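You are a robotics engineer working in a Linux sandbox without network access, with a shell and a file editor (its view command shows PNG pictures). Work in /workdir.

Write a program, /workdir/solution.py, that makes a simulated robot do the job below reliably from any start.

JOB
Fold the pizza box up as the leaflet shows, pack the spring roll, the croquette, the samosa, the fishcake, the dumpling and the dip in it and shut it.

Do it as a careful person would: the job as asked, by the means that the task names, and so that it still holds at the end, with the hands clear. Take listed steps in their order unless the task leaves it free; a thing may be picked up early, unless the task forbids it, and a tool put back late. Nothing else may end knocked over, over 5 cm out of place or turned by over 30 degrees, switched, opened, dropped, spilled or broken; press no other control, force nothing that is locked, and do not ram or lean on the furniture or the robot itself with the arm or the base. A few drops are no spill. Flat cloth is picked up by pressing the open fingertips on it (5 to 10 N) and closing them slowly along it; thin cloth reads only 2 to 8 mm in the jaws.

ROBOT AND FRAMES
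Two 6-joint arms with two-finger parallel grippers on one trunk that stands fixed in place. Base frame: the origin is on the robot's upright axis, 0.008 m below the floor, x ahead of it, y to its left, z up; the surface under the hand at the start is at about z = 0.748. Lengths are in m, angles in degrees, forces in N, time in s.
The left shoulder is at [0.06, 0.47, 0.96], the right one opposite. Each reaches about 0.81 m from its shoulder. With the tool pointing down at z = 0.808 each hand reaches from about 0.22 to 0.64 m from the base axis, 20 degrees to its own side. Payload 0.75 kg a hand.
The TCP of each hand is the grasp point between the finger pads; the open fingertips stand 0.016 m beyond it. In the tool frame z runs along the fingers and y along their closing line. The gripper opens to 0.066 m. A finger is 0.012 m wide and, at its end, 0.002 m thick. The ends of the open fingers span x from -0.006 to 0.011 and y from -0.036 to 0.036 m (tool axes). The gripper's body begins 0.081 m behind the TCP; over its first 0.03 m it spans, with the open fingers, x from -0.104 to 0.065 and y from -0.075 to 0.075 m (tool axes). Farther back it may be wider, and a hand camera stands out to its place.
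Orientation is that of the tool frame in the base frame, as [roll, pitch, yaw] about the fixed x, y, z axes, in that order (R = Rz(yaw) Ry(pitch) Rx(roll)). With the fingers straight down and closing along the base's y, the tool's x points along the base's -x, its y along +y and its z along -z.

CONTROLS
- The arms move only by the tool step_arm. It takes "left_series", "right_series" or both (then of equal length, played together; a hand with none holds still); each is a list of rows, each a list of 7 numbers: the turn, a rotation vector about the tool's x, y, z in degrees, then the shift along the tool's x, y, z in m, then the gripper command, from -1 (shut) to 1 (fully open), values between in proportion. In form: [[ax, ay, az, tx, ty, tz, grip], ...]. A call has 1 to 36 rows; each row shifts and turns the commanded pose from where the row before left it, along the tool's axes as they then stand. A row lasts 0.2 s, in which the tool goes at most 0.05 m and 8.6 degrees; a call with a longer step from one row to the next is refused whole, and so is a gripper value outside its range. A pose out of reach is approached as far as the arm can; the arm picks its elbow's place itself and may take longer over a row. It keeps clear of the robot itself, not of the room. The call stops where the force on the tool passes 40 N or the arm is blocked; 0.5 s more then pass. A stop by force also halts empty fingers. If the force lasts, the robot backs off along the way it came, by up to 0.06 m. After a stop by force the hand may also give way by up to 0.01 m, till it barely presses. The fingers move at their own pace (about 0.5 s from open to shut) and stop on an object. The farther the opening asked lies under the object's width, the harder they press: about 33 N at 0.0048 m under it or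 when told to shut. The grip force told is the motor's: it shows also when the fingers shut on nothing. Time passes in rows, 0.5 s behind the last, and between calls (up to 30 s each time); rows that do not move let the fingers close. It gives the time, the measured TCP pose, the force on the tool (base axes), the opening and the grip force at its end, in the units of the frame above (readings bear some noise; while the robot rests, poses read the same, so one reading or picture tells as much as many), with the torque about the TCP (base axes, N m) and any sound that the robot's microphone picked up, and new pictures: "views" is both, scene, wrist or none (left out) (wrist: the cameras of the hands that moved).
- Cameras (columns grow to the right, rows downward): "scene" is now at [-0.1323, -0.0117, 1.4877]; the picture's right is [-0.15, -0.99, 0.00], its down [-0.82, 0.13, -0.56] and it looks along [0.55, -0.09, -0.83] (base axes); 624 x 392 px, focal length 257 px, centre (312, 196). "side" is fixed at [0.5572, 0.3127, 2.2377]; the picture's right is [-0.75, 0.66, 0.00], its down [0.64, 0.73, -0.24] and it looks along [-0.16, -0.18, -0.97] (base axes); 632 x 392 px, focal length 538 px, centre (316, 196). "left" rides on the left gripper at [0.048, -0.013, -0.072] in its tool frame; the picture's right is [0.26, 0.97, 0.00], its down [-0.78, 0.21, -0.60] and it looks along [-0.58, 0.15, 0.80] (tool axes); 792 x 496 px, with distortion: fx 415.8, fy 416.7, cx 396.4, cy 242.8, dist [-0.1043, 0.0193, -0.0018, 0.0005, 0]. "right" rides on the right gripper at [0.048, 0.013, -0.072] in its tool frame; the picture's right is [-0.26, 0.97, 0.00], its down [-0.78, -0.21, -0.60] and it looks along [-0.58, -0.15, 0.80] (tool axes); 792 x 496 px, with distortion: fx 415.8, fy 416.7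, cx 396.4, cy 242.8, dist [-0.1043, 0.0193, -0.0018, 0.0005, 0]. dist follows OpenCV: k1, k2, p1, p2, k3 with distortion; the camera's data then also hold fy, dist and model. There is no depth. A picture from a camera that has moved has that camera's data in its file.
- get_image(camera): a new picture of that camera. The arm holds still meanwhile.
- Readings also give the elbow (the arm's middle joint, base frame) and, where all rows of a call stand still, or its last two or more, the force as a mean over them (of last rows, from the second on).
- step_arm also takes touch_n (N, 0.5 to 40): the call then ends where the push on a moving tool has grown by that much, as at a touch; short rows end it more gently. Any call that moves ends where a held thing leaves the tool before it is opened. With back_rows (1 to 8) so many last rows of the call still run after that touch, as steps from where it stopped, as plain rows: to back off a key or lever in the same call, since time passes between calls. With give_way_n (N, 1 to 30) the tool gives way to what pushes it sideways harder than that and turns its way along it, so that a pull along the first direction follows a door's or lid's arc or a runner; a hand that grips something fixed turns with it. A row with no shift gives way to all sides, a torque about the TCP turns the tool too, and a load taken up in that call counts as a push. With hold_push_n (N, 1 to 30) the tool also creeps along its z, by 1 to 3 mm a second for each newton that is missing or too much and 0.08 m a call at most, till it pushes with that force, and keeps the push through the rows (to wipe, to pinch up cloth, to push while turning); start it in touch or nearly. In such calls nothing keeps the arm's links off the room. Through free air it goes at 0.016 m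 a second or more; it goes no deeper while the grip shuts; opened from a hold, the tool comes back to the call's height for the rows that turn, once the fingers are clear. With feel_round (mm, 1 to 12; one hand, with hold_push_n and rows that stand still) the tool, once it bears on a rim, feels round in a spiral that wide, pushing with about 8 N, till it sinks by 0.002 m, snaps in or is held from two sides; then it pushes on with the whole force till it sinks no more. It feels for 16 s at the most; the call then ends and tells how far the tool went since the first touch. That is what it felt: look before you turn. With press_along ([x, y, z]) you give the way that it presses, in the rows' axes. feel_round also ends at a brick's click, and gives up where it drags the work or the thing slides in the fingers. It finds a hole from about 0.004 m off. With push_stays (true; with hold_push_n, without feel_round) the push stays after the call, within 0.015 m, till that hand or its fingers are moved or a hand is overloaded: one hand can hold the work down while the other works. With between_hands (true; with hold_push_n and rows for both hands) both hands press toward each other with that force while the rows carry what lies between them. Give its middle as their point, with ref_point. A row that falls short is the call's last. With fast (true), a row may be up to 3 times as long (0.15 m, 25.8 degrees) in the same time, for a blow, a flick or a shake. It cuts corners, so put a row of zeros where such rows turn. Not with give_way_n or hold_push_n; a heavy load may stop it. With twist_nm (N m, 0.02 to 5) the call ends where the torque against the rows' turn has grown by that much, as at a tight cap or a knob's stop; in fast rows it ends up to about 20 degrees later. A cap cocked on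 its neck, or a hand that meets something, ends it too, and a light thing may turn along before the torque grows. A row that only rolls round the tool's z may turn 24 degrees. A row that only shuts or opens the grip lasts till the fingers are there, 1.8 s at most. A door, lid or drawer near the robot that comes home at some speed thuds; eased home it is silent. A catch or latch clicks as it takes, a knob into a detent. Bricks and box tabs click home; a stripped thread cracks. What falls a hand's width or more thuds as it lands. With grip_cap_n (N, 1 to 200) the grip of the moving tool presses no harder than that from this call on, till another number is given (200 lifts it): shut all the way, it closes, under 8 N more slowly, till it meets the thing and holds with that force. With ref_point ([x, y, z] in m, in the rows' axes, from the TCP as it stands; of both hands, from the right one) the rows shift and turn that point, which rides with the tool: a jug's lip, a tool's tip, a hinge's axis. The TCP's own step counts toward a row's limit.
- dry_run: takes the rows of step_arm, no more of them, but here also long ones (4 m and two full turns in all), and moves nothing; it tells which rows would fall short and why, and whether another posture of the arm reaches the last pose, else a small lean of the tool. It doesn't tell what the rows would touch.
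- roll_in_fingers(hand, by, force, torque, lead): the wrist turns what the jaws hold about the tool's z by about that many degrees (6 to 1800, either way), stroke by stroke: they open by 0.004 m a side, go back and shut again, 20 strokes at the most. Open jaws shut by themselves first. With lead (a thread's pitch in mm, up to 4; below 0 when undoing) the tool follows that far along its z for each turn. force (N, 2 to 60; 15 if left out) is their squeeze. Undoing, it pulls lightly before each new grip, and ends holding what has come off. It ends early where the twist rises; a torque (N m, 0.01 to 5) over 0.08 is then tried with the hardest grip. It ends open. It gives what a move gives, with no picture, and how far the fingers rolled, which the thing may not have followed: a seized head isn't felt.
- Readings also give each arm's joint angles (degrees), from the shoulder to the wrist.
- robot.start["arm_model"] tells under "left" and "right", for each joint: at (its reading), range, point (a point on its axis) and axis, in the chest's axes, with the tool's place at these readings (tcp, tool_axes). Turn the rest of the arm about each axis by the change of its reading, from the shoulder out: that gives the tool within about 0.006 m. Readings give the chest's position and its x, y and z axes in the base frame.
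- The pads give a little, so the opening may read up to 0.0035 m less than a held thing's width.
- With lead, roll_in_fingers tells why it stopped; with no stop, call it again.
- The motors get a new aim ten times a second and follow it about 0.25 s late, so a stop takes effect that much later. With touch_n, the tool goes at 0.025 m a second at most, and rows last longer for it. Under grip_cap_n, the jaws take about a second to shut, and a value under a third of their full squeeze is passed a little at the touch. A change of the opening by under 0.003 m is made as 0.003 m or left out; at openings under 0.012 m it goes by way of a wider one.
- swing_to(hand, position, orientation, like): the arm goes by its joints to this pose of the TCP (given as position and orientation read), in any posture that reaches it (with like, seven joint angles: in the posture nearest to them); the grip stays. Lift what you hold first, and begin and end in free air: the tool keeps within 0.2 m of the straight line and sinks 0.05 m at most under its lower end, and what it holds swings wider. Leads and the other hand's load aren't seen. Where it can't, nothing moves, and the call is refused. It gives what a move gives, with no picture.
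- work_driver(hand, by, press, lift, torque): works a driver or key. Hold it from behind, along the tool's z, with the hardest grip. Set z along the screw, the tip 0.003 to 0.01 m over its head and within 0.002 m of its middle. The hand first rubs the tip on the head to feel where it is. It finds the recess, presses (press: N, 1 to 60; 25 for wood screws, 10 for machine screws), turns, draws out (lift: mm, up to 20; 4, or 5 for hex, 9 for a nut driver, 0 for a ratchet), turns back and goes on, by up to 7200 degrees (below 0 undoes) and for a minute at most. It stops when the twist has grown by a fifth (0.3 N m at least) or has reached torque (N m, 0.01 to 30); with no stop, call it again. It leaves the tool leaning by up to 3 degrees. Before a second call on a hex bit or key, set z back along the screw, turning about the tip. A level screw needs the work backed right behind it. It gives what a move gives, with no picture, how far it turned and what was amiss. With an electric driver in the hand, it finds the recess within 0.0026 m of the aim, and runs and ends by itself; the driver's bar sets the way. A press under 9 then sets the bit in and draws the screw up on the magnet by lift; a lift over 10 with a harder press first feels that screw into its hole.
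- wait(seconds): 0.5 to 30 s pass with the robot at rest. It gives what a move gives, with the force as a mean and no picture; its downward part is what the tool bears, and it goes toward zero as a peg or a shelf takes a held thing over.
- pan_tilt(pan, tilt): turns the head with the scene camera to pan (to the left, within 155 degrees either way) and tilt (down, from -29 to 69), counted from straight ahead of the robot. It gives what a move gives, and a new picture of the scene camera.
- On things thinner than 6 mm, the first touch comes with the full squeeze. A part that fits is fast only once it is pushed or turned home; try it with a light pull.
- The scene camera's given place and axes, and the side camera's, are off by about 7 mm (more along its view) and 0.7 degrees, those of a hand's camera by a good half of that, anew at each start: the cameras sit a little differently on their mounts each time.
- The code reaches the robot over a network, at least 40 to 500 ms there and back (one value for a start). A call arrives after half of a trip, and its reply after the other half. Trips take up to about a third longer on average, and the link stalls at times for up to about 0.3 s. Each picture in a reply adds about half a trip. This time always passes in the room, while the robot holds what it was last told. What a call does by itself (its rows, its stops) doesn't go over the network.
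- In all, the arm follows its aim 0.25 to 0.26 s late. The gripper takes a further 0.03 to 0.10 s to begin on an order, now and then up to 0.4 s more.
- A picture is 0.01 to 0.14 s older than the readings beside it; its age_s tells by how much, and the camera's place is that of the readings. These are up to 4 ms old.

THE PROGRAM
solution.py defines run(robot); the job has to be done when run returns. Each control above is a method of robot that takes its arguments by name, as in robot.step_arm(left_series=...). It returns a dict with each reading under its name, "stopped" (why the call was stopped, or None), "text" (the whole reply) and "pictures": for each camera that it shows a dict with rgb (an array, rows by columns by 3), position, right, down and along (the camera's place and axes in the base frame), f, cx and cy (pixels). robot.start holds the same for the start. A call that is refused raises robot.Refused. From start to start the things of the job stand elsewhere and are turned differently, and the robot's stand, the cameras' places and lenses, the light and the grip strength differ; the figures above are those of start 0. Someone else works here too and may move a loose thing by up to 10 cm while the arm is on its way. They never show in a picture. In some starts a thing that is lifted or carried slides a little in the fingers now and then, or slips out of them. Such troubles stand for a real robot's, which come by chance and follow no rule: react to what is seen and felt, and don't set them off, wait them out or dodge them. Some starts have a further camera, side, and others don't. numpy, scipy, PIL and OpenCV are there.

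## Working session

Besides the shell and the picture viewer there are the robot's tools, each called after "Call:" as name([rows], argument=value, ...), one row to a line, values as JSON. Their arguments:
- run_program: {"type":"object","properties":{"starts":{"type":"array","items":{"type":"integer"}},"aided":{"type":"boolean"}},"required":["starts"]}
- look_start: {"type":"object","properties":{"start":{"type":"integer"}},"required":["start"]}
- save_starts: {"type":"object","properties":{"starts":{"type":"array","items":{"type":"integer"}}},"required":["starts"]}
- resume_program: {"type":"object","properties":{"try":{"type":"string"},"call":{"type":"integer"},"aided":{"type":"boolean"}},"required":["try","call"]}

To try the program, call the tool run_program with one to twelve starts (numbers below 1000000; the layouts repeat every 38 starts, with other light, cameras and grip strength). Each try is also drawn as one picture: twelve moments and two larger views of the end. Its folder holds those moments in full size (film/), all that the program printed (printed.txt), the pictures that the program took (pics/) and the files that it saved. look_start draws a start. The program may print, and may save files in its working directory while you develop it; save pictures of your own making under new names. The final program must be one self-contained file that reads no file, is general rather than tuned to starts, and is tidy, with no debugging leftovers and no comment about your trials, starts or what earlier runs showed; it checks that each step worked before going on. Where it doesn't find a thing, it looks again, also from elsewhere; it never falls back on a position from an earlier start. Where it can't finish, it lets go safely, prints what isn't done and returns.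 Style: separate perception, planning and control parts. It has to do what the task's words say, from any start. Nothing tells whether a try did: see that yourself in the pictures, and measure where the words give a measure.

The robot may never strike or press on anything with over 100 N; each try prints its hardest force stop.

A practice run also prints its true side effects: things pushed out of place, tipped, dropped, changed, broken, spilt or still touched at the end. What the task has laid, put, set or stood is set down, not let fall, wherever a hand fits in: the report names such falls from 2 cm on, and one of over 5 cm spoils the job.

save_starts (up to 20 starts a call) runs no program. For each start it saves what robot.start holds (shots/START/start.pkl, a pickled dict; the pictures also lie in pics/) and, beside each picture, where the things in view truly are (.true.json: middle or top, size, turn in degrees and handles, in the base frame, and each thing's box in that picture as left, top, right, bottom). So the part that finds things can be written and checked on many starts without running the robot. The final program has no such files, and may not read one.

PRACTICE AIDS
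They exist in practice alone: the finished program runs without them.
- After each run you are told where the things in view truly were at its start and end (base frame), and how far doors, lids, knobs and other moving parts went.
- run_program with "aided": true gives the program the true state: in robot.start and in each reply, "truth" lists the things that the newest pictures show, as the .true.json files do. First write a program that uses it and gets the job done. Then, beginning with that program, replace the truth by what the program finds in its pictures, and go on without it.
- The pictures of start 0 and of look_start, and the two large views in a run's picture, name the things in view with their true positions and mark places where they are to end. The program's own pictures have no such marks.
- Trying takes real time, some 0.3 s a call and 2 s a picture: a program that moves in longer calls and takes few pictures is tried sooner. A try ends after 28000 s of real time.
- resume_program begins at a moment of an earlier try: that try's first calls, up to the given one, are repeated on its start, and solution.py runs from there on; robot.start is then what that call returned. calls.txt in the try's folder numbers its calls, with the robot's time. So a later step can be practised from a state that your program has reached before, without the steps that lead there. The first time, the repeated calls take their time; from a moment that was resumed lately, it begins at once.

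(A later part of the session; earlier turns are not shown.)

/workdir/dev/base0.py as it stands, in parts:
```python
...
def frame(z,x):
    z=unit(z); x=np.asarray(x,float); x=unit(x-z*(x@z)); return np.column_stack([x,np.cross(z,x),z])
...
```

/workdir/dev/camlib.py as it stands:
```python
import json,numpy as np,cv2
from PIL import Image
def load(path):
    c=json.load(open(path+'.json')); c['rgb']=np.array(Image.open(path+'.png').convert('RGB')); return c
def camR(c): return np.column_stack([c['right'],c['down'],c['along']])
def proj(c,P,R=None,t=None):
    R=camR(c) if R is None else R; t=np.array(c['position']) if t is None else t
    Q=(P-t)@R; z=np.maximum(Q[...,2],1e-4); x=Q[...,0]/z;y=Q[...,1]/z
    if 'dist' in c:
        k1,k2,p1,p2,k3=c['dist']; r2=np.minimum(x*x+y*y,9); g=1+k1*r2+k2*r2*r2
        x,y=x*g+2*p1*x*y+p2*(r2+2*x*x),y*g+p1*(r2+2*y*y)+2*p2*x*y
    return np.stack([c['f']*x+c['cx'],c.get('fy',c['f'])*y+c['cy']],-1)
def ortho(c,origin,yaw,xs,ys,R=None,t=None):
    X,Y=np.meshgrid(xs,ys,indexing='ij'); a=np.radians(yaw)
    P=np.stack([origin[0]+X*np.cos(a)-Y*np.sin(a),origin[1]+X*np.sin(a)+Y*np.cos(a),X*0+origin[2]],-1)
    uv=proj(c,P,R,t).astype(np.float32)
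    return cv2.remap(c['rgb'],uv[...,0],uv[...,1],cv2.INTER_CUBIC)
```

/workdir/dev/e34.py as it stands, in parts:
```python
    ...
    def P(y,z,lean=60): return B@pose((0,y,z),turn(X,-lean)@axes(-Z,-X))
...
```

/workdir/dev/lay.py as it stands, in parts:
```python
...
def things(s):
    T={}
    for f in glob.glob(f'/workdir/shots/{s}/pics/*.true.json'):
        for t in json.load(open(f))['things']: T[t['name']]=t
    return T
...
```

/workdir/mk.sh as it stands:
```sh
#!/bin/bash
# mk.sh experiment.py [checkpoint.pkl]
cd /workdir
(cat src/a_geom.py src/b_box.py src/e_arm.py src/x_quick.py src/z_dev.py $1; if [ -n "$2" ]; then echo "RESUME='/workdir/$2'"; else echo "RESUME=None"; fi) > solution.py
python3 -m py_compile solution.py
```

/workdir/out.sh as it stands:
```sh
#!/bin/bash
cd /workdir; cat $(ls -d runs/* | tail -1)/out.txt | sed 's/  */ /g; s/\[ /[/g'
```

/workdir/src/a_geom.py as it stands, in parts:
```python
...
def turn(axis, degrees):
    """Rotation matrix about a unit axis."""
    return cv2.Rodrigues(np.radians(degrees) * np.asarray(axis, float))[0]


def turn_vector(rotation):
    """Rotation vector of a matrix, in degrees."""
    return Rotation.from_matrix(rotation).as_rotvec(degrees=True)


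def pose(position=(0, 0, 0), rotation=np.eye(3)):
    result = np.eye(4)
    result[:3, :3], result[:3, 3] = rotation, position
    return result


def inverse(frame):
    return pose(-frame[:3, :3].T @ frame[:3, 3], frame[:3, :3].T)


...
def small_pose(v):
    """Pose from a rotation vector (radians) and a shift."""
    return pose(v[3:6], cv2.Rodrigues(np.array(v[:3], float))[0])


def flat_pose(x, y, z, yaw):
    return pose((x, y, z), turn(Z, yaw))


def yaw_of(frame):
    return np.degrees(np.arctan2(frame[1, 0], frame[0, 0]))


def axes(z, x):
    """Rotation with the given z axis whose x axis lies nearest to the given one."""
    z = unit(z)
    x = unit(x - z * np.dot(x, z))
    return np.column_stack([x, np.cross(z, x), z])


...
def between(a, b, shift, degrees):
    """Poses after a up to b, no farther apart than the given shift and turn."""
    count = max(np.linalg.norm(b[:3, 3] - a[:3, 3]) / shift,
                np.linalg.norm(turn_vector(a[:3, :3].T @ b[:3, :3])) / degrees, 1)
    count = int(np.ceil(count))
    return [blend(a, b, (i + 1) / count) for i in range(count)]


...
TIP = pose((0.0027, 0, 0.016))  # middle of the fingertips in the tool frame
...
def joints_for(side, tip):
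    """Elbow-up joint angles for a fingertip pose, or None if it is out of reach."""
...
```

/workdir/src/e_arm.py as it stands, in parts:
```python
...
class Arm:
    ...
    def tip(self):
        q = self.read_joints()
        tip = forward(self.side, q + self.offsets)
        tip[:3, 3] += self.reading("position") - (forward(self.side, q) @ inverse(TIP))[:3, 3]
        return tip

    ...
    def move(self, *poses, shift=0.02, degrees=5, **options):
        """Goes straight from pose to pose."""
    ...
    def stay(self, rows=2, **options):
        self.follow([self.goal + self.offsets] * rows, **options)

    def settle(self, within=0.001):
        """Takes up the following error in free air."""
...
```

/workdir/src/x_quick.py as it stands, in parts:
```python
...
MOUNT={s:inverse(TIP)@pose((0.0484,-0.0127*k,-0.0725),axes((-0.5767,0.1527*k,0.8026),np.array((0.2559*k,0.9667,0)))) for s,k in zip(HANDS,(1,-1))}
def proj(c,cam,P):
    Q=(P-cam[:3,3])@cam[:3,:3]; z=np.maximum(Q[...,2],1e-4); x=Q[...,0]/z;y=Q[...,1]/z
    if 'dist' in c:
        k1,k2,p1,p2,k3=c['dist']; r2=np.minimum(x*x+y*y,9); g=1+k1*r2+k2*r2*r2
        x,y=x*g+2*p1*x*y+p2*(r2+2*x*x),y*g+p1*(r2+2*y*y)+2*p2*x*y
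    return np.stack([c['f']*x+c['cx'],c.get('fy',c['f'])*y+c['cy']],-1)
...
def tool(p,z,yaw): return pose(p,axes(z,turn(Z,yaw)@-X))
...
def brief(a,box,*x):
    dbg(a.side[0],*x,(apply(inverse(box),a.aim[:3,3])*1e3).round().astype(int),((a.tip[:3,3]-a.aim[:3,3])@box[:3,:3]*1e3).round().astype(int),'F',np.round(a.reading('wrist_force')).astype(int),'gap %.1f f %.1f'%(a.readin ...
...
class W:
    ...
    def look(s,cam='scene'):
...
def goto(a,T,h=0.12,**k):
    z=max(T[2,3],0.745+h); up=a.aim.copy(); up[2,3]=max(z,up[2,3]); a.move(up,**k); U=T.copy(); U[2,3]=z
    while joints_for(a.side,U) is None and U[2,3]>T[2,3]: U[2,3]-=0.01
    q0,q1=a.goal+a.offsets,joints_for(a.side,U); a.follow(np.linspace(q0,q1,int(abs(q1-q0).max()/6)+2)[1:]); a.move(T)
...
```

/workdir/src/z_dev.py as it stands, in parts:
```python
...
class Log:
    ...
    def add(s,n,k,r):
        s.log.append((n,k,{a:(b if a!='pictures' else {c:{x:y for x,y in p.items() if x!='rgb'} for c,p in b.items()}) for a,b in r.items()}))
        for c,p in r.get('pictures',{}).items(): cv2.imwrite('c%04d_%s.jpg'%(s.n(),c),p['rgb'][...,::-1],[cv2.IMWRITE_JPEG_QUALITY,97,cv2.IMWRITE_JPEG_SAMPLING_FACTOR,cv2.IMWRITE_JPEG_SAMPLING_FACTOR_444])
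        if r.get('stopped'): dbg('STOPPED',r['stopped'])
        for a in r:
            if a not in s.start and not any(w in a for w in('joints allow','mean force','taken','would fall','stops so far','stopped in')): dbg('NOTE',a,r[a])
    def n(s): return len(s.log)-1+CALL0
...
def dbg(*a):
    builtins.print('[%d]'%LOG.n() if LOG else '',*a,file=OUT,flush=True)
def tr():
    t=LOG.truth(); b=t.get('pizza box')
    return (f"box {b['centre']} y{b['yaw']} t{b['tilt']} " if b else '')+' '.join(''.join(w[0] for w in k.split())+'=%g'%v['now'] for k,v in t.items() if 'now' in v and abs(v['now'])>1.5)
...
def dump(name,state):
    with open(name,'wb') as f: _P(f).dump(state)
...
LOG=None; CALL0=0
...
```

View /workdir/start0/pics/000_scene.png

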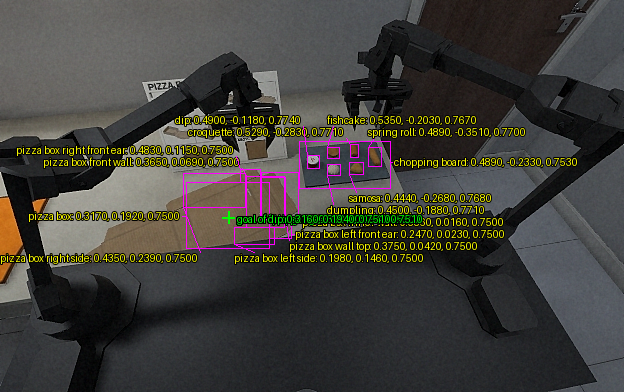

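```bash
cd /workdir; for f in e16 e17 e18 e19 e20 e21 e22 e23; do echo "## $f"; cat dev/$f.py; done; ls runs; python3 dev/lay.py; cat dev/orthos.py
```

```text
## e16
def main(robot,state):
    arms,off=state; a=arms['left']
    robot.get_image(camera='scene'); box=off@truebox(); ax=-Y
    def G(th,r,y=0.05): return box@pose((0.1015,y,0.0015),turn(ax,th-90))@pose((0,0,r),tool(Z,-Z,-90)[:3,:3])
    a.move(G(75,0.1),G(75,0.012),gap=0.05); a.stay(3,gap=0,grip_cap_n=20); brief(a,box,'grip'); a.move(G(90,0.012)); robot.get_image(camera='left'); brief(a,box)
    box=pose((0.085,-0.01,0))@box; a.move(G(90,0.012),shift=0.01); brief(a,box,'moved',tr())
    a.move(G(136,0.012),degrees=3); a.move(G(85,0.012)); a.stay(3,gap=0.066); a.move(G(90,0.1)); brief(a,box,'open')
    robot.get_image(camera='scene'); box=off@truebox(); robot.get_image(camera='left')
    r=arms['right']; H=lambda z:box@tool((0.03,-0.135,z),(0,0.6,-1),90)
    r.move(H(0.06),H(0.015),gap=0.066); r.settle(); r.move(H(0.003),shift=0.005); r.stay(3,push=-20*Z); brief(r,box,tr())
    checkpoint('held',(arms,off))
    def Q(th,r,o=0.003): return box@tool(np.array((0.1015,0.05,0.0015))+turn(ax,th)@(r,0,-o),-Z,-90)
    a.move(box@tool((0.135,0.05,0.08),-Z,-90),gap=0); a.move(box@tool((0.135,0.05,0.04),-Z,-90)); a.settle()
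    for th in (70,90,110,130,150): a.move(Q(th,0.04),shift=0.005); brief(a,box,th,a.reading('moment'))
    for top,N,t in((150,0,0),(165,0,0),(174,10,0),(174,10,10)):
        a.move(*[Q(th,0.04) for th in np.linspace(150 if top==150 else 60,top,8)],shift=0.01)
        if N: a.stay(3,push=-N*Z)
        if t: robot.wait(seconds=t)
        brief(a,box,'top',top)
        a.move(*[Q(th,0.04) for th in np.linspace(top,60,8)],shift=0.01,push=0); brief(a,box,'back',tr())
    robot.get_image(camera='left')
## e17
def main(robot,state):
    w=W(*state); L=w.arms['left']
    for n,al,bm in(('far side',0.04,35),('near side',-0.04,40)):
        ratchet(w,L,n,al,bm); overfold(w,L,n,al,143,20); checkpoint(n.split()[0],w)
    for n in ('near front ear','far front ear','far back ear','near back ear'): ear(w,L,n,155,8)
    checkpoint('ears',w)
## e18
def main(robot,w):
    L=w.arms['left']; carry(w,L,'far side',0.04,0.41,0.14,-4)
    for n,al,bm in(('near side',-0.04,40),):
        ratchet(w,L,n,al,bm); overfold(w,L,n,al,145,20); checkpoint(n.split()[0],w)
    for n in ('near front ear','far front ear','far back ear','near back ear'):
        if n=='far front ear': carry(w,L,'far side',0.04,0.38,0.15,0)
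        ear(w,L,n,155,8)
    checkpoint('ears',w)
## e19
def main(robot,w):
    L=w.arms['left']; carry(w,L,'near side',0.0,0.38,0.25,0)
    for n in ('near front ear','far front ear','far back ear','near back ear'): ear(w,L,n,168,5)
    checkpoint('ears',w)
## e20
def main(robot,w):
    home(w); checkpoint('front',w)
## e21
def main(robot,w):
    R=w.arms['right']; goto(R,tool((0.3,-0.3,1.0),-Z,0)); seat(w); checkpoint('seat',w)
    L=w.arms['left']
    for n,al in(('far wing',0.0),('near wing',0.0),('lid flap',0.0)):
        ratchet(w,L,n,al,35); overfold(w,L,n,al,145,5); checkpoint(n.replace(' ',''),w)
## e22
def main(robot,w):
    a=L=w.arms['left']; R=w.arms['right']; B=w.look('left').frame; P=lambda h:B@tool((0.07,-0.1067+0.0033,h),-Z,0)
    V=B@tool((0.056,-0.085,0.03),-Z,-90); goto(L,V,gap=0.066); w.look('left'); dbg('view')
    goto(L,P(0.07),gap=0.03); L.move(P(0.008)); L.settle(); L.stay(8,gap=0,grip_cap_n=8)
    Q=lambda h:B@pose((-0.065,-0.1067+0.006,h),turn(X,40)@axes(-Z,-X)); goto(R,Q(0.065),gap=0); R.settle(); R.move(Q(0.054))
    for f in (5,12,20): R.stay(3,push=-f*Z,at=(0,0,0)); w.look('right'); brief(R,B,f)
    R.stay(2,push=0); R.move(Q(0.07)@pose(-Z*0.1)); L.stay(3,gap=0.03); L.move(P(0.08)); goto(L,V,gap=0.066); w.look('left'); brief(L,B)
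    name='far wing'; C=w.box.crease_frame(name,0); d=0.0175; R0=axes(-Z,Y); R0=R0@turn(Z,spin(a,C@pose(rotation=R0))); e=-X@R0
    def P(z,b): return C@pose((0.033-d,0,z),turn(-Y,b)@R0)
    goto(a,P(0.03,-8),gap=0.066); a.move(P(0.012,-8)); a.settle(); a.move(P(0.003,-8),shift=0.004)
    for f in (10,):
      for b in [*range(-8,4),*range(2,-9,-2)]:
        a.move(*[P(abs(b+2.6)*0.00058,b)]*3,push=-f*Z,at=(0,0,0)); T=inverse(C)@a.tip; v=T[:3,:3]@-e
        dbg(b,'roll %.2f'%np.degrees(np.arcsin(v[2])),'in',apply(T,e*0.033)*1e3,'out',apply(T,-e*0.033)*1e3,a.reading('wrist_force').round(),a.reading('moment'))
## e23
def main(robot,w):
    a=L=w.arms['left']; R=w.arms['right']; B=w.look('left').frame; P=lambda h:B@tool((0.07,-0.1067+0.0033,h),-Z,0)
    V=B@tool((0.056,-0.05,0.012),(0,-.6,-1),-90)
    goto(L,P(0.07),gap=0.03); L.move(P(0.006)); L.settle(); L.stay(8,gap=0,grip_cap_n=200)
    Q=lambda h:B@pose((-0.065,-0.1067+0.004,h),turn(X,40)@axes(-Z,-X)); goto(R,Q(0.065),gap=0); R.settle(); R.move(Q(0.054))
    for f,c in ((5,33),(12,33),(20,33),(20,15),(20,6)): L.stay(5,grip_cap_n=c); R.stay(3,push=-f*Z,at=(0,0,0)); w.look('right'); brief(R,B,f,c)
    R.stay(2,push=0); R.move(Q(0.07)@pose(-Z*0.1)); L.stay(3,gap=0.03); L.move(P(0.08)); goto(L,V,gap=0.066); w.look('left'); brief(L,B)
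003_start0
004_start21
004_start3
004_start8
005_start8
006_start8
007_start8
008_start8
009_start8
010_start8
011_start8
012_start8
013_start8
014_start8
015_start3
015_start8
016_start8
017_start8
018_start8
019_start8
020_start8
021_start8
022_start8
023_start8
024_start8
025_start8
026_start8
027_start8
028_start8
029_start8
030_start8
031_start8
032_start8
033_start8
034_start8
035_start8
036_start8
037_start8
038_start8
039_start8
040_start8
041_start8
042_start8
043_start8
044_start8
045_start8
046_start8
047_start8
048_start8
049_start8
050_start8
051_start8
052_start8
053_start8
import sys,os; sys.path.insert(0,'/workdir/dev')
from camlib import *
from lay import things
ims=[]
for s in range(int(sys.argv[1]),int(sys.argv[2])):
    b=things(s)['pizza box']; n='side' if os.path.exists(f'/workdir/shots/{s}/pics/000_side.png') else 'scene'
    c=load(f'/workdir/shots/{s}/pics/000_{n}'); xs=np.arange(0.85,0.08,-0.0033); ys=np.arange(0.8,-0.5,-0.0033)
    im=ortho(c,(0,0,b['foot_top_z'][0]),0,xs,ys)[...,::-1].astype(float); im=np.clip(im*200/np.percentile(im,95),0,255).astype(np.uint8).copy()
    for x in (0.18,0.4,0.6): r=int((0.85-x)/0.0033); im[r,::4]=(0,0,255)
    im[::4,int(0.8/0.0033)]=(0,0,255)
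    cv2.putText(im,f"{s} z{b['foot_top_z'][0]}",(3,15),0,0.5,(0,255,0),2); ims.append(im)
while len(ims)%4: ims.append(ims[0]*0)
cv2.imwrite('/tmp/m.png',np.vstack([np.hstack(ims[i:i+4]) for i in range(0,len(ims),4)]))
```

View /tmp/m.png

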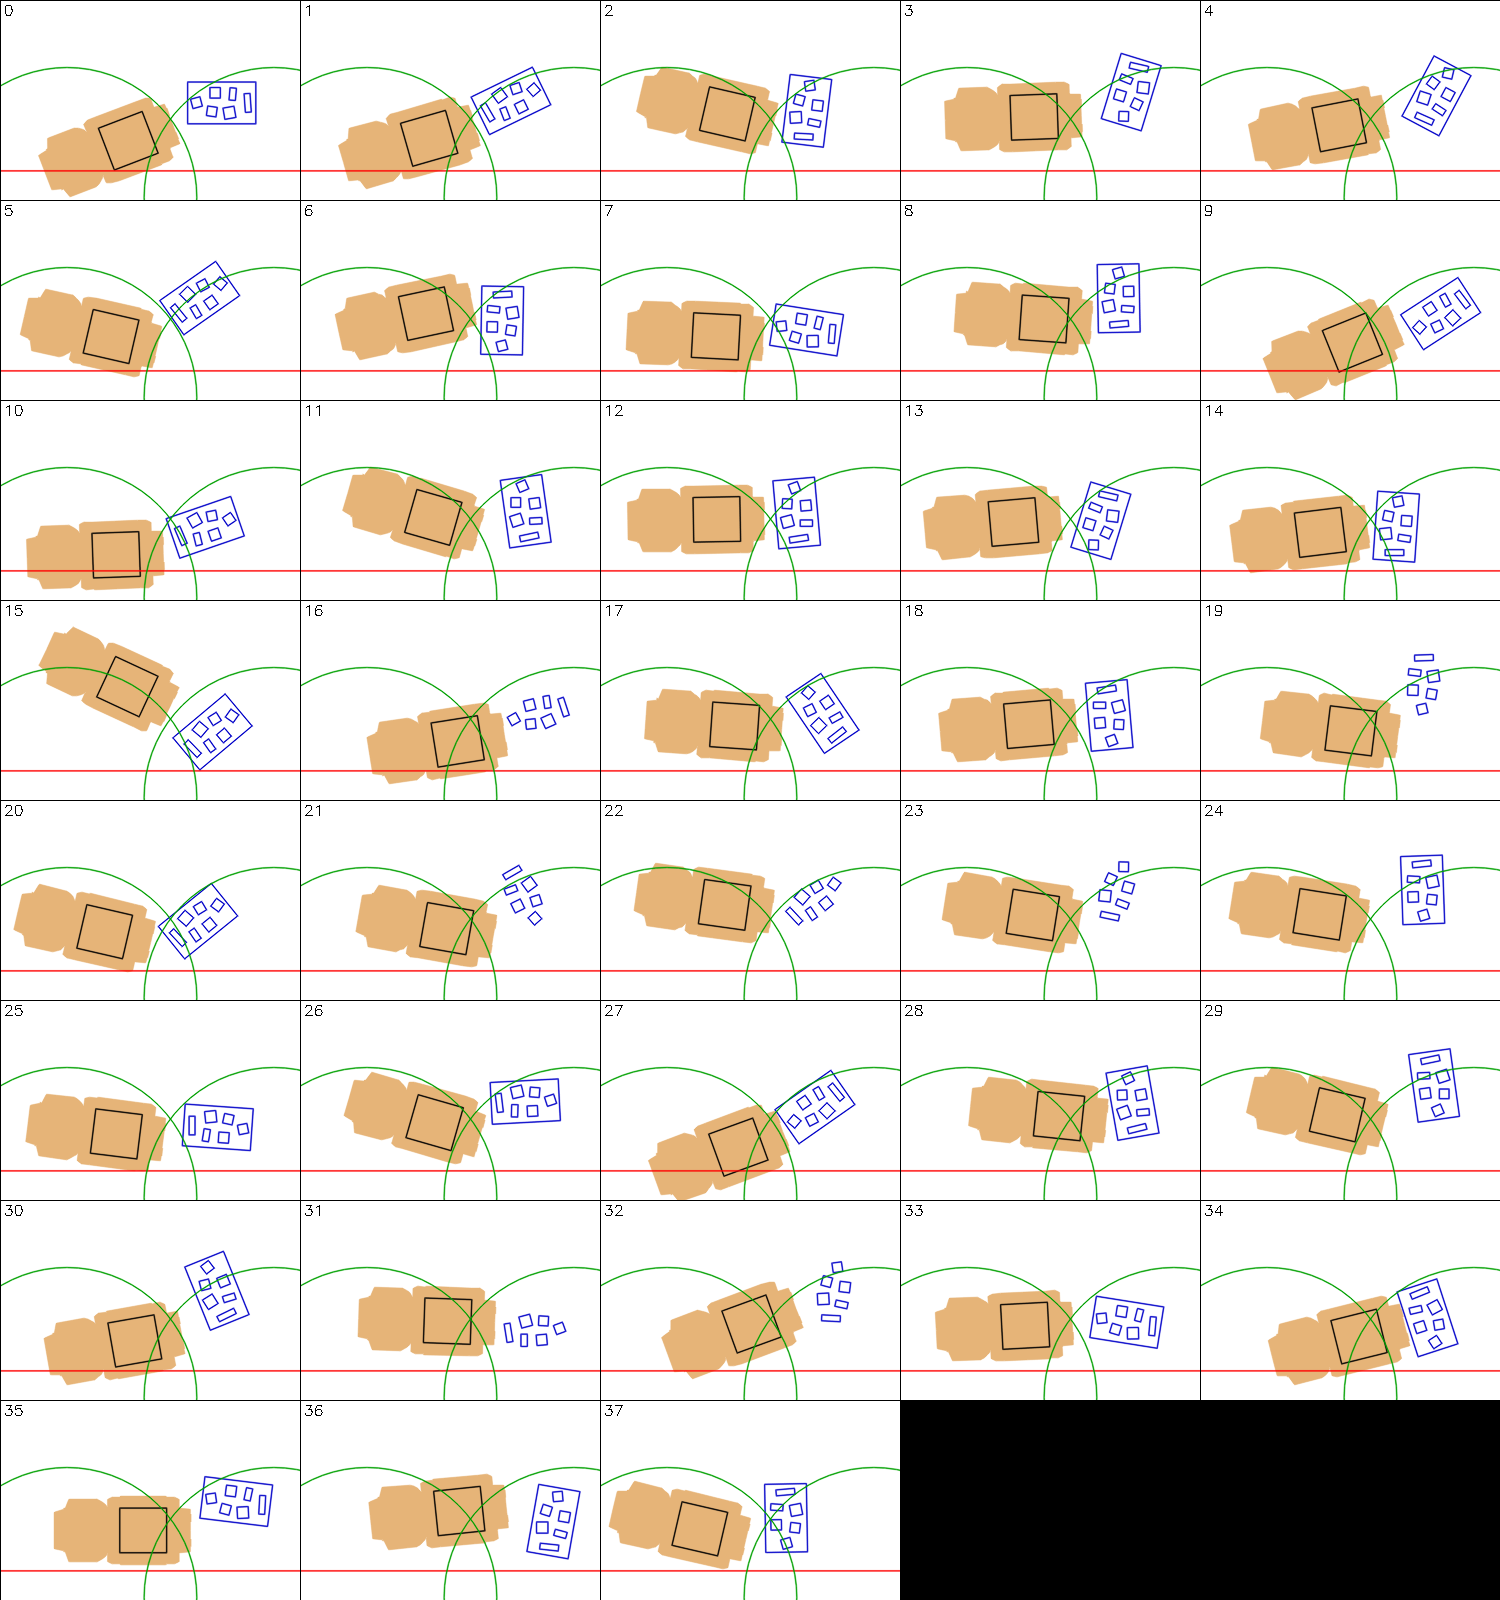

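```bash
cd /workdir; python3 dev/orthos.py 0 20; cp /tmp/m.png /tmp/m1.png; python3 dev/orthos.py 20 38; python3 - <<'E'
import sys; sys.path.insert(0,'dev')
from lay import *
for k,t in things(8).items(): print(k,{a:b for a,b in t.items() if a not in('name','box')})
E
```

```text
pizza box {'centre': [0.416, 0.12, 0.745], 'size': [0.203, 0.213, 0.003], 'yaw': -4.0, 'tilt': 0, 'foot_top_z': [0.743, 0.746]}
spring roll {'centre': [0.392, -0.221, 0.765], 'size': [0.085, 0.027, 0.024], 'yaw': -85.0, 'tilt': 0, 'foot_top_z': [0.753, 0.777]}
pizza box inside {'top': [0.416, 0.122, 0.746], 'size': [0.176, 0.176], 'yaw': -4.0}
croquette {'centre': [0.461, -0.26, 0.766], 'size': [0.056, 0.029, 0.026], 'yaw': -94.0, 'tilt': 0, 'foot_top_z': [0.753, 0.779]}
samosa {'centre': [0.474, -0.174, 0.763], 'size': [0.052, 0.051, 0.02], 'yaw': -79.0, 'tilt': 0, 'foot_top_z': [0.753, 0.774]}
fishcake {'centre': [0.541, -0.264, 0.762], 'size': [0.048, 0.047, 0.018], 'yaw': -89.0, 'tilt': 0, 'foot_top_z': [0.753, 0.771]}
dumpling {'centre': [0.554, -0.179, 0.766], 'size': [0.044, 0.044, 0.026], 'yaw': -97.0, 'tilt': 0, 'foot_top_z': [0.753, 0.779]}
dip {'centre': [0.625, -0.218, 0.769], 'size': [0.044, 0.044, 0.031], 'yaw': -74.0, 'tilt': 0, 'foot_top_z': [0.753, 0.784]}
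pizza box left front ear {'centre': [0.28, -0.002, 0.745], 'handles': [[0.288, -0.026, 0.745]], 'moves': 'turns', 'axis': [-1.0, 0.08, 0.0], 'pivot': [0.281, 0.027, 0.745], 'now': -0.0, 'shut_open': [90.0, 0.0]}
pizza box left side {'centre': [0.289, 0.13, 0.745], 'moves': 'turns', 'axis': [0.08, 1.0, 0.0], 'pivot': [0.315, 0.128, 0.745], 'now': 0.0, 'shut_open': [90.0, 0.0]}
pizza box front wall {'centre': [0.406, -0.012, 0.745], 'moves': 'turns', 'axis': [-1.0, 0.08, 0.0], 'pivot': [0.408, 0.014, 0.745], 'now': -0.0, 'shut_open': [90.0, 0.0]}
chopping board {'centre': [0.51, -0.219, 0.748], 'size': [0.19, 0.31, 0.01], 'yaw': -89.0, 'tilt': 0, 'foot_top_z': [0.743, 0.753]}
pizza box wall top {'centre': [0.404, -0.04, 0.745], 'moves': 'turns', 'axis': [-1.0, 0.08, 0.0], 'pivot': [0.404, -0.037, 0.745], 'now': -0.0, 'shut_open': [90.0, 0.0]}
pizza box inner wall {'centre': [0.402, -0.069, 0.745], 'handles': [[0.401, -0.086, 0.745]], 'moves': 'turns', 'axis': [-1.0, 0.08, 0.0], 'pivot': [0.404, -0.044, 0.745], 'now': 0.0, 'shut_open': [90.0, 0.0]}
pizza box left back ear {'centre': [0.3, 0.261, 0.745], 'handles': [[0.312, 0.282, 0.745]], 'moves': 'turns', 'axis': [1.0, -0.08, 0.0], 'pivot': [0.297, 0.233, 0.745], 'now': 0.0, 'shut_open': [90.0, 0.0]}
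pizza box right front ear {'centre': [0.533, -0.022, 0.745], 'handles': [[0.527, -0.044, 0.745]], 'moves': 'turns', 'axis': [-1.0, 0.08, 0.0], 'pivot': [0.536, 0.008, 0.745], 'now': -0.0, 'shut_open': [90.0, 0.0]}
```

View /tmp/m1.png

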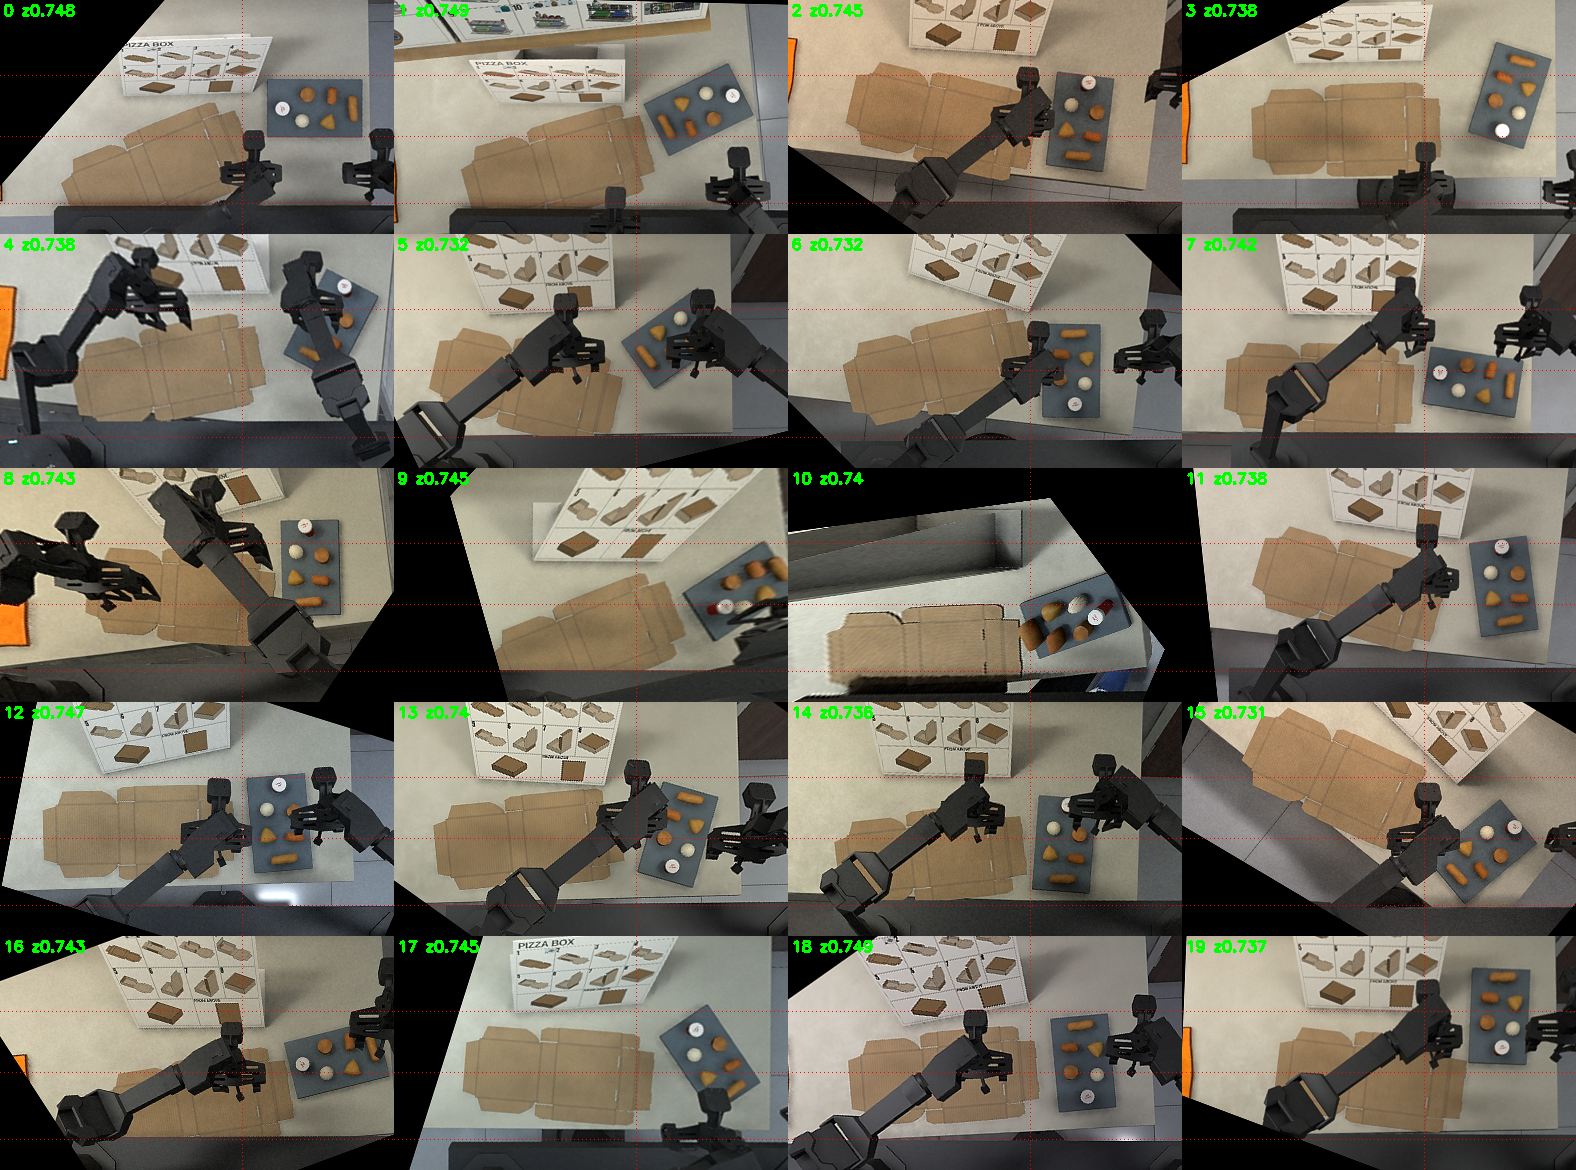

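View /tmp/m.png

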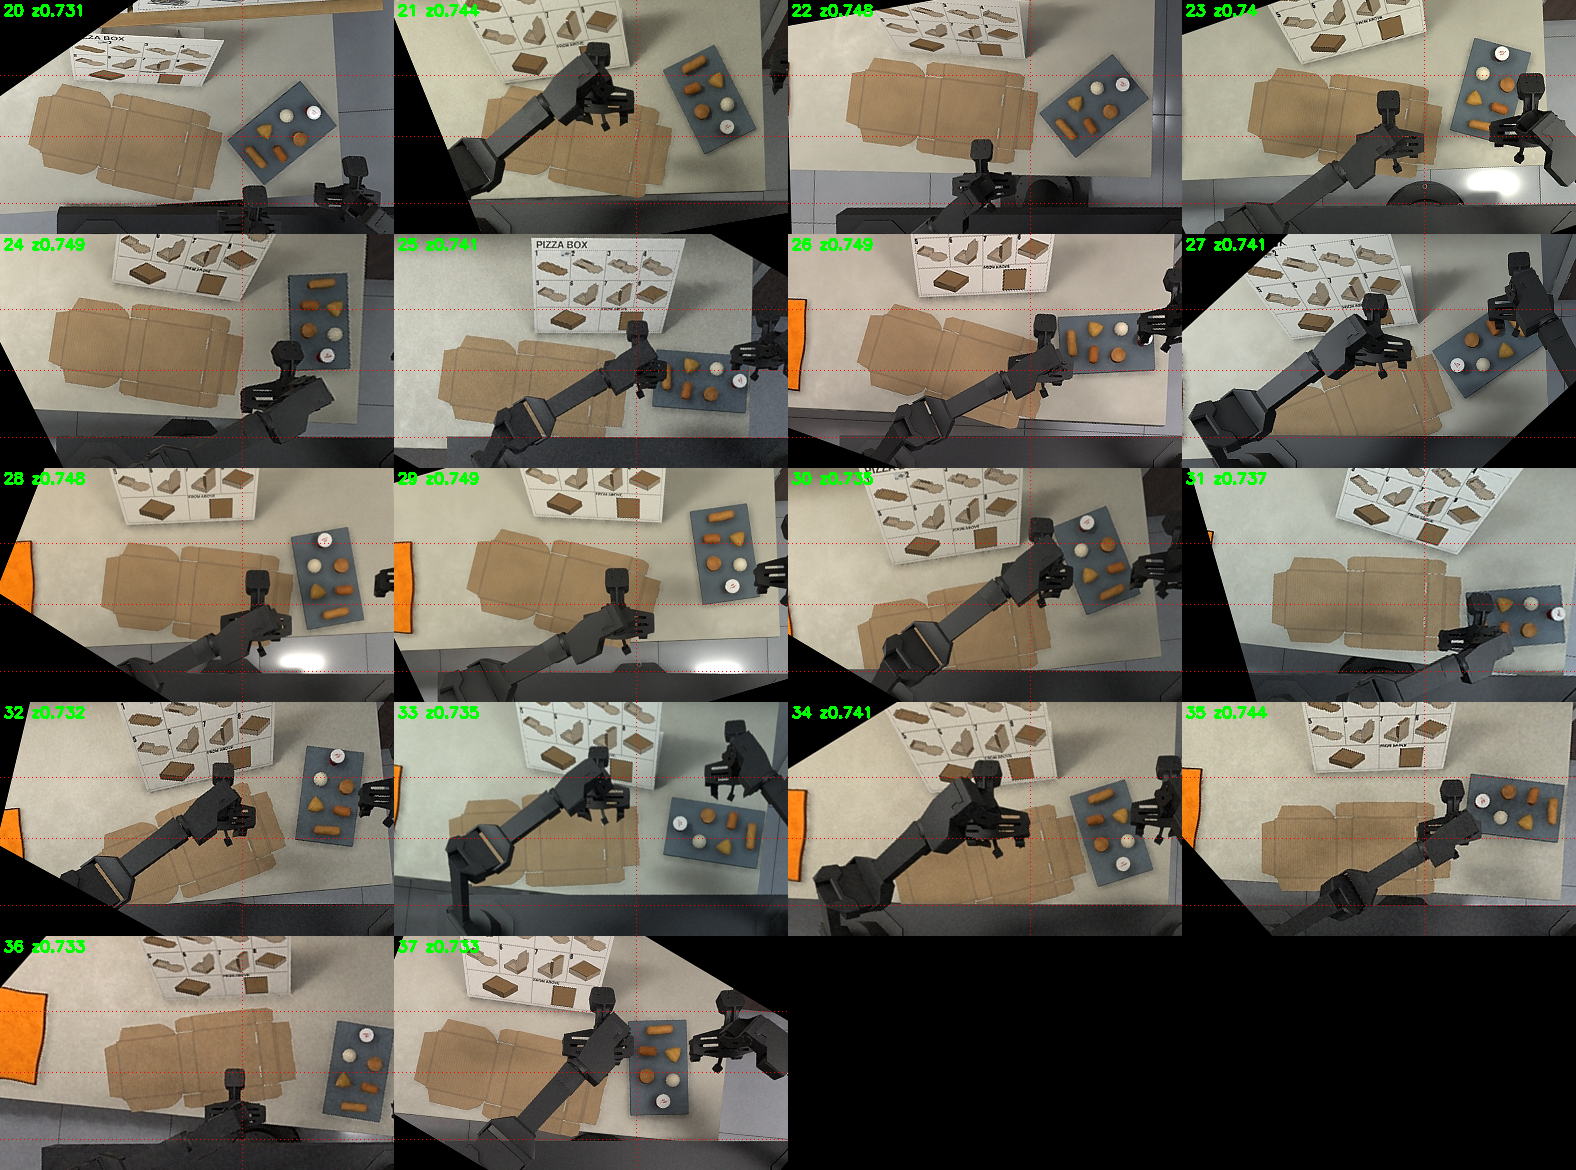

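```bash
cd /workdir; cat > dev/e35.py <<'E'
def main(robot,state):
    w=W(*state); L,R=w.arms['left'],w.arms['right']; B=w.look('left').frame.copy(); dbg(tr())
    # slide test
    for f,(dx,dy,yaw) in ((4,(-0.03,0.05,0)),(8,(0,0.04,10)),(12,(0.01,-0.04,-10))):
        B=w.look('left').frame.copy(); P=lambda F,h:F@tool((0,0.05,h),-Z,90)
        goto(L,P(B,0.012),gap=0.066); L.settle(); L.move(P(B,0.001),shift=0.004); L.stay(3,push=-f*Z,at=(0,0,0)); N=B@flat_pose(dx,dy,0,yaw)
        L.move(*[P(F,0.001) for F in between(B,N,0.005,1)]); brief(L,N); L.stay(2,push=0); L.move(P(N,0.08)); E=inverse(N)@w.look('left').frame; dbg('slide',f,E[:2,3]*1e3,yaw_of(E))
    # profile
    goto(L,pose((0.36,0.16,1.0),axes((0,-1,-0.75),Z)@turn(Z,0)),h=0.25) if 0 else None
    cam=pose((0.36,0.12,1.0),axes(-Y,-X)); T=cam@inverse(MOUNT['left']); dbg(joints_for('left',T)); goto(L,T,h=0.25)
    for yaw in(0,90,180):
        goto(R,tool((0.36,-0.2,0.88),-Z,yaw),gap=0.066 if yaw!=90 else 0.03); robot.get_image(camera='left'); dbg('prof',yaw); dump('prof%d.pkl'%yaw,(LOG.n(),inverse(R.tip)@L.tip@MOUNT['left']@small_pose(L.mount)))
    goto(R,tool((0.3,-0.45,1.0),-Z,0)); goto(L,tool((0.4,0.3,0.95),-Z,0)); out=[]
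    for yaw in(0,90,-90,-170):
      for z in(0.745,0.79,0.85,0.93):
        for y in(0.0,0.15,0.25,0.32,0.4,0.47,0.6):
            path=[tool((x,y,z),-Z,yaw)@inverse(TIP) for x in np.arange(0.4,0.09,-0.01)]; rows=[]; last=L.command
            for T in path: c=inverse(last)@T; last=T; rows.append([*turn_vector(c[:3,:3]).tolist(),*c[:3,3].tolist(),1])
            try: r=robot.robot.dry_run(left_series=rows)['text']
            except Exception as e: r='REF '+str(e)
            out.append((yaw,z,y,r))
    pickle.dump(out,open('dry.pkl','wb')); dbg(out[3])
E
./mk.sh dev/e35.py runs/016_start8/ck_cal.pkl
```

```text
(no output)
```

Call:
resume_program(try="045_start8", call=23, aided=true)

```text
start 8: the program ran to its end; ended at 133 s after 176 calls; force stops 0; side effects: none; picture: runs/054_start8/film.png
truly, at the start (base frame, m): pizza box middle [0.416, 0.12, 0.745], turned -4.0 degrees; spring roll middle [0.392, -0.221, 0.765], turned -85.0 degrees; pizza box inside top [0.416, 0.122, 0.746], turned -4.0 degrees; croquette middle [0.461, -0.26, 0.766], turned -94.0 degrees; samosa middle [0.474, -0.174, 0.763], turned -79.0 degrees; fishcake middle [0.541, -0.264, 0.762], turned -89.0 degrees; dumpling middle [0.554, -0.179, 0.766], turned -97.0 degrees; dip middle [0.625, -0.218, 0.769], turned -74.0 degrees; pizza box left front ear middle [0.28, -0.002, 0.745], turned to -0.0 degrees (shut 90.0, open 0.0); pizza box left side middle [0.289, 0.13, 0.745], turned to 0.0 degrees (shut 90.0, open 0.0); pizza box front wall middle [0.406, -0.012, 0.745], turned to -0.0 degrees (shut 90.0, open 0.0); chopping board middle [0.51, -0.219, 0.748], turned -89.0 degrees; pizza box wall top middle [0.404, -0.04, 0.745], turned to -0.0 degrees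 (shut 90.0, open 0.0); pizza box inner wall middle [0.402, -0.069, 0.745], turned to 0.0 degrees (shut 90.0, open 0.0); pizza box left back ear middle [0.3, 0.261, 0.745], turned to 0.0 degrees (shut 90.0, open 0.0); pizza box right front ear middle [0.533, -0.022, 0.745], turned to -0.0 degrees (shut 90.0, open 0.0)
truly, at the end (base frame, m): pizza box middle [0.407, 0.153, 0.745], turned -9.0 degrees; spring roll middle [0.392, -0.221, 0.765], turned -85.0 degrees; pizza box inside top [0.407, 0.155, 0.746], turned -9.0 degrees; croquette middle [0.461, -0.26, 0.766], turned -94.0 degrees; samosa middle [0.474, -0.174, 0.763], turned -79.0 degrees; fishcake middle [0.541, -0.264, 0.762], turned -89.0 degrees; dumpling middle [0.554, -0.179, 0.766], turned -97.0 degrees; dip middle [0.625, -0.218, 0.769], turned -74.0 degrees; pizza box back wall middle [0.426, 0.284, 0.745], turned to -0.0 degrees (shut 90.0, open 0.0); pizza box left back ear middle [0.301, 0.303, 0.745], turned to 0.1 degrees (shut 90.0, open 0.0); pizza box lid middle [0.446, 0.41, 0.745], turned to 0.0 degrees (shut 90.0, open 0.0); pizza box left lid wing middle [0.33, 0.431, 0.745], turned to 0.0 degrees (shut 90.0, open 0.0); pizza box right back ear middle [0.552, 0.264, 0.745], turned to 0.1 degrees (shut 90.0, open 0.0); pizza box left side middle [0.281, 0.172, 0.745], turned to 0.0 degrees (shut 90.0, open 0.0); pizza box right lid wing middle [0.562, 0.395, 0.745], turned to 0.0 degrees (shut 90.0, open 0.0); pizza box right side middle [0.532, 0.134, 0.745], turned to 0.0 degrees (shut 90.0, open 0.0)
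truly, parts that move: pizza box left front ear turns from 90 (shut) to 0 (open) degrees: -0 at the start, -0 to -0 on the way, 0 at the end; pizza box left side turns from 90 (shut) to 0 (open) degrees: 0 at the start, 0 to 0 on the way, 0 at the end; pizza box front wall turns from 90 (shut) to 0 (open) degrees: -0 at the start, -0 to 0.1 on the way, 0.1 at the end; pizza box wall top turns from 90 (shut) to 0 (open) degrees: -0 at the start, -0 to -0 on the way, 0 at the end; pizza box inner wall turns from 90 (shut) to 0 (open) degrees: 0 at the start, 0 to 0 on the way, 0 at the end; pizza box left back ear turns from 90 (shut) to 0 (open) degrees: 0 at the start, 0 to 0.1 on the way, 0.1 at the end; pizza box right front ear turns from 90 (shut) to 0 (open) degrees: -0 at the start, -0 to -0 on the way, 0 at the end; pizza box back wall turns from 90 (shut) to 0 (open) degrees: -0 at the start, -0 to -0 on the way, -0 at the end
```

```bash
cd /workdir; ./out.sh | cut -c1-2500
```

```text
[25] box [0.416, 0.12, 0.745] y-4.0 t0 
[34] l [0 50 1] [2 -1 2] F [5 -4 2] gap 66.0 f 0.0 0 
[38] slide 4 [9.1282 -15.6827] -1.4863837909142412
[46] l [0 50 1] [-1 -6 1] F [4 -6 8] gap 66.0 f 0.0 0 
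[50] slide 8 [-8.5756 -9.7015] -10.097375800127613
[62] l [0 50 1] [2 16 1] F [-6 10 22] gap 65.8 f 0.1 0 
[66] slide 12 [4.1878 10.1637] 7.205333914420303
[66] [-42.7858 43.2547 104.5114 -142.9199 102.3467 -8.7948]
[73] prof 0
[77] prof 90
[81] prof 180
[87] (0, 0.745, 0.32, "left hand would fall short: row 19, 20, 21, 22, 23, 24, 25, 26, 27, 28, 29, 30, 31, 32 (row 19: the arm would meet the robot's body; short by 0.012 m and 0.0 degrees; no clear posture reaches the last pose from here)")
```

```bash
cd /workdir; python3 - <<'E'
import pickle,re,numpy as np
D=pickle.load(open('runs/054_start8/dry.pkl','rb'))
why=set()
for i in range(0,len(D),7):
    s=''
    for yaw,z,y,r in D[i:i+7]:
        m=re.search(r'short: row ([\d, ]+)\(row \d+: ([^;]*)',r)
        if m: rows=list(map(int,m[1].split(','))); why.add(m[2]); s+=' %.2f%s'%(0.41-0.01*rows[0],'b' if 'body' in m[2] else 'j')+('' if rows[-1]==32 and len(rows)==33-rows[0] else '*')
        else: s+=' -----'
    print(yaw,z,s)
print(why)
exec(open('src/a_geom.py').read()); import sys; sys.path.insert(0,'dev'); from camlib import proj
c=pickle.load(open('shots/8/start.pkl','rb'))['pictures']['left']; ims=[]
for yaw in(0,90,180):
    n,cam=pickle.load(open('runs/054_start8/prof%d.pkl'%yaw,'rb')); im=cv2.imread('runs/054_start8/c%04d_left.jpg'%n)
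    a,b=np.meshgrid(np.arange(-0.13,0.13,0.0006),np.arange(-0.26,0.03,0.0006)); P=np.stack([a,0*a,b] if yaw!=90 else [0*a,a,b],-1)
    uv=proj(c,P,cam[:3,:3],cam[:3,3]).astype(np.float32); o=cv2.remap(im,uv[...,0],uv[...,1],1); o=(255*(o/255.)**0.6).astype(np.uint8)
    for v in np.arange(-0.12,0.13,0.02): o[::3,int((v+0.13)/0.0006)]=(0,0,255) if abs(v)<1e-6 else (0,200,0)
    for v in np.arange(-0.24,0.02,0.02): o[int((v+0.26)/0.0006),::3]=(0,0,255) if abs(v)<1e-6 else (0,200,0)
    ims.append(o)
cv2.imwrite('/tmp/m.png',np.hstack(ims))
E
```

```text
0 0.745  0.22b 0.22b 0.22b 0.22b 0.22b 0.22b 0.22b
0 0.79  0.18b 0.18b 0.18b 0.18b 0.18b 0.21b 0.18b
0 0.85  ----- ----- ----- ----- 0.17b 0.17b 0.14b
0 0.93  0.40j* ----- ----- ----- 0.11b 0.12b -----
90 0.745  0.24b 0.24b 0.24b 0.24b 0.24b 0.24b 0.24b
90 0.79  0.22b 0.22b 0.22b 0.22b 0.22b 0.23b 0.22b
90 0.85  ----- ----- ----- ----- 0.20b 0.21b -----
90 0.93  0.40j* ----- ----- ----- 0.11b 0.15b -----
-90 0.745  0.24b 0.24b 0.24b 0.24b 0.24b 0.24b 0.24b
-90 0.79  0.22b 0.22b 0.22b 0.22b 0.22b 0.23b 0.22b
-90 0.85  ----- ----- ----- ----- 0.20b 0.21b 0.10b
-90 0.93  0.40j* ----- ----- ----- 0.11b 0.15b -----
-170 0.745  0.21b 0.21b 0.21b 0.20b 0.25b 0.27b 0.40j
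-170 0.79  0.20b 0.20b 0.20b 0.20b 0.23b 0.25b 0.40j
-170 0.85  ----- ----- ----- ----- 0.18b 0.19b 0.40j
-170 0.93  0.40j* ----- ----- ----- 0.12b 0.12b 0.40j
{'the arm is stretched', 'joint 6 at its end (1 is at the shoulder)', "the arm would meet the robot's body"}
```

View /tmp/m.png

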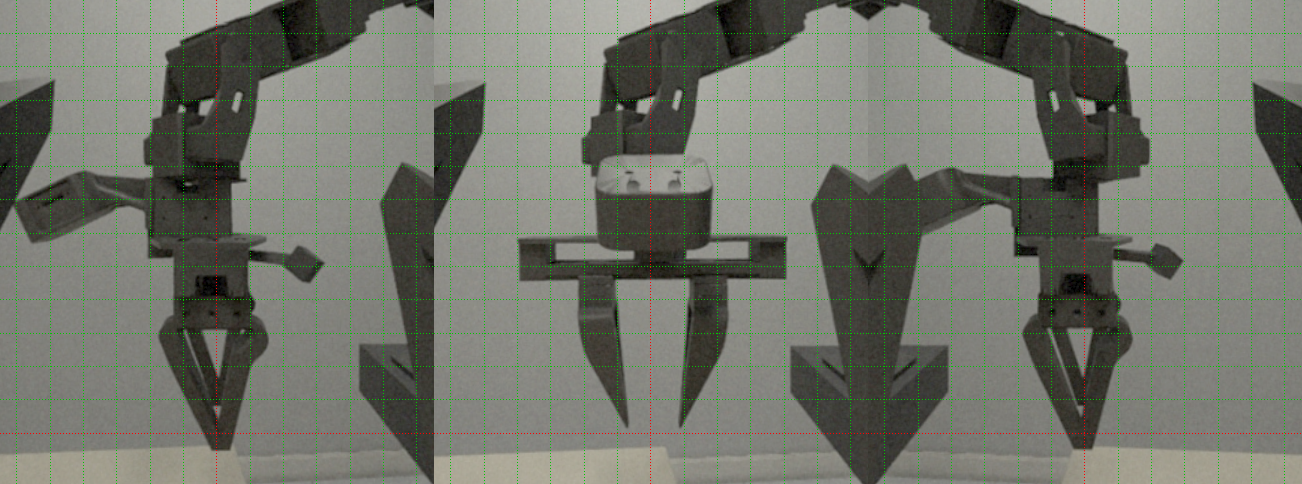

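```bash
cd /workdir; for r in 019 024 025 026 029 035 042 045 053; do echo $r $(ls runs/${r}_start8/c*left.jpg | sed 's/.*\/c0*//; s/_left.jpg//' | tr '\n' ' '); done; python3 - <<'E'
import pickle,numpy as np
np.set_printoptions(precision=2,suppress=True,linewidth=200)
for s in range(0,40,2):
    r=pickle.load(open(f'shots/{s}/start.pkl','rb')); p=r['pictures']; c=p['scene']; l=p['left']
    print(s,np.array(c['position']),np.array(c['along']),c['rgb'].shape[:2],round(c['f']),'dist' in c,r['head pan, tilt'],'| wrist',l['rgb'].shape[:2],round(l['f']),'side' in p and np.array(p['side']['position']))
E
```

```text
019 25 34 44 51 63 70 82 89 101 108 120 127 142 157 166
024 157 171 180 192 196 208 215 229 244 254 261 275
025 244 258 268 275 285 292 302 309 319
026 326 340 349 361 365 376 383 395 402 414 419 431 435 447 449 456
029 449 456 490 494 497 500 504 507 510 515
035 551 598 612 630 643 656 672 687 701 715 733
042 680 691 704 709 711 724 729 731 743 746 749 752 757 759
045 756 758 768 773 775 777 790 795 797 799 813 818
053 823 839 844 854 857 866 871 874 878 885 894 900 906 909 914 919 926 931 937 942 948 951
0 [-0.13 -0.01  1.49] [ 0.55 -0.09 -0.83] (392, 624) 257 False [-8.8, 56.0] | wrist (496, 792) 416 [0.56 0.31 2.24]Traceback (most recent call last):
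  File "<stdin>", line 5, in <module>
KeyError: 'head pan, tilt'
```

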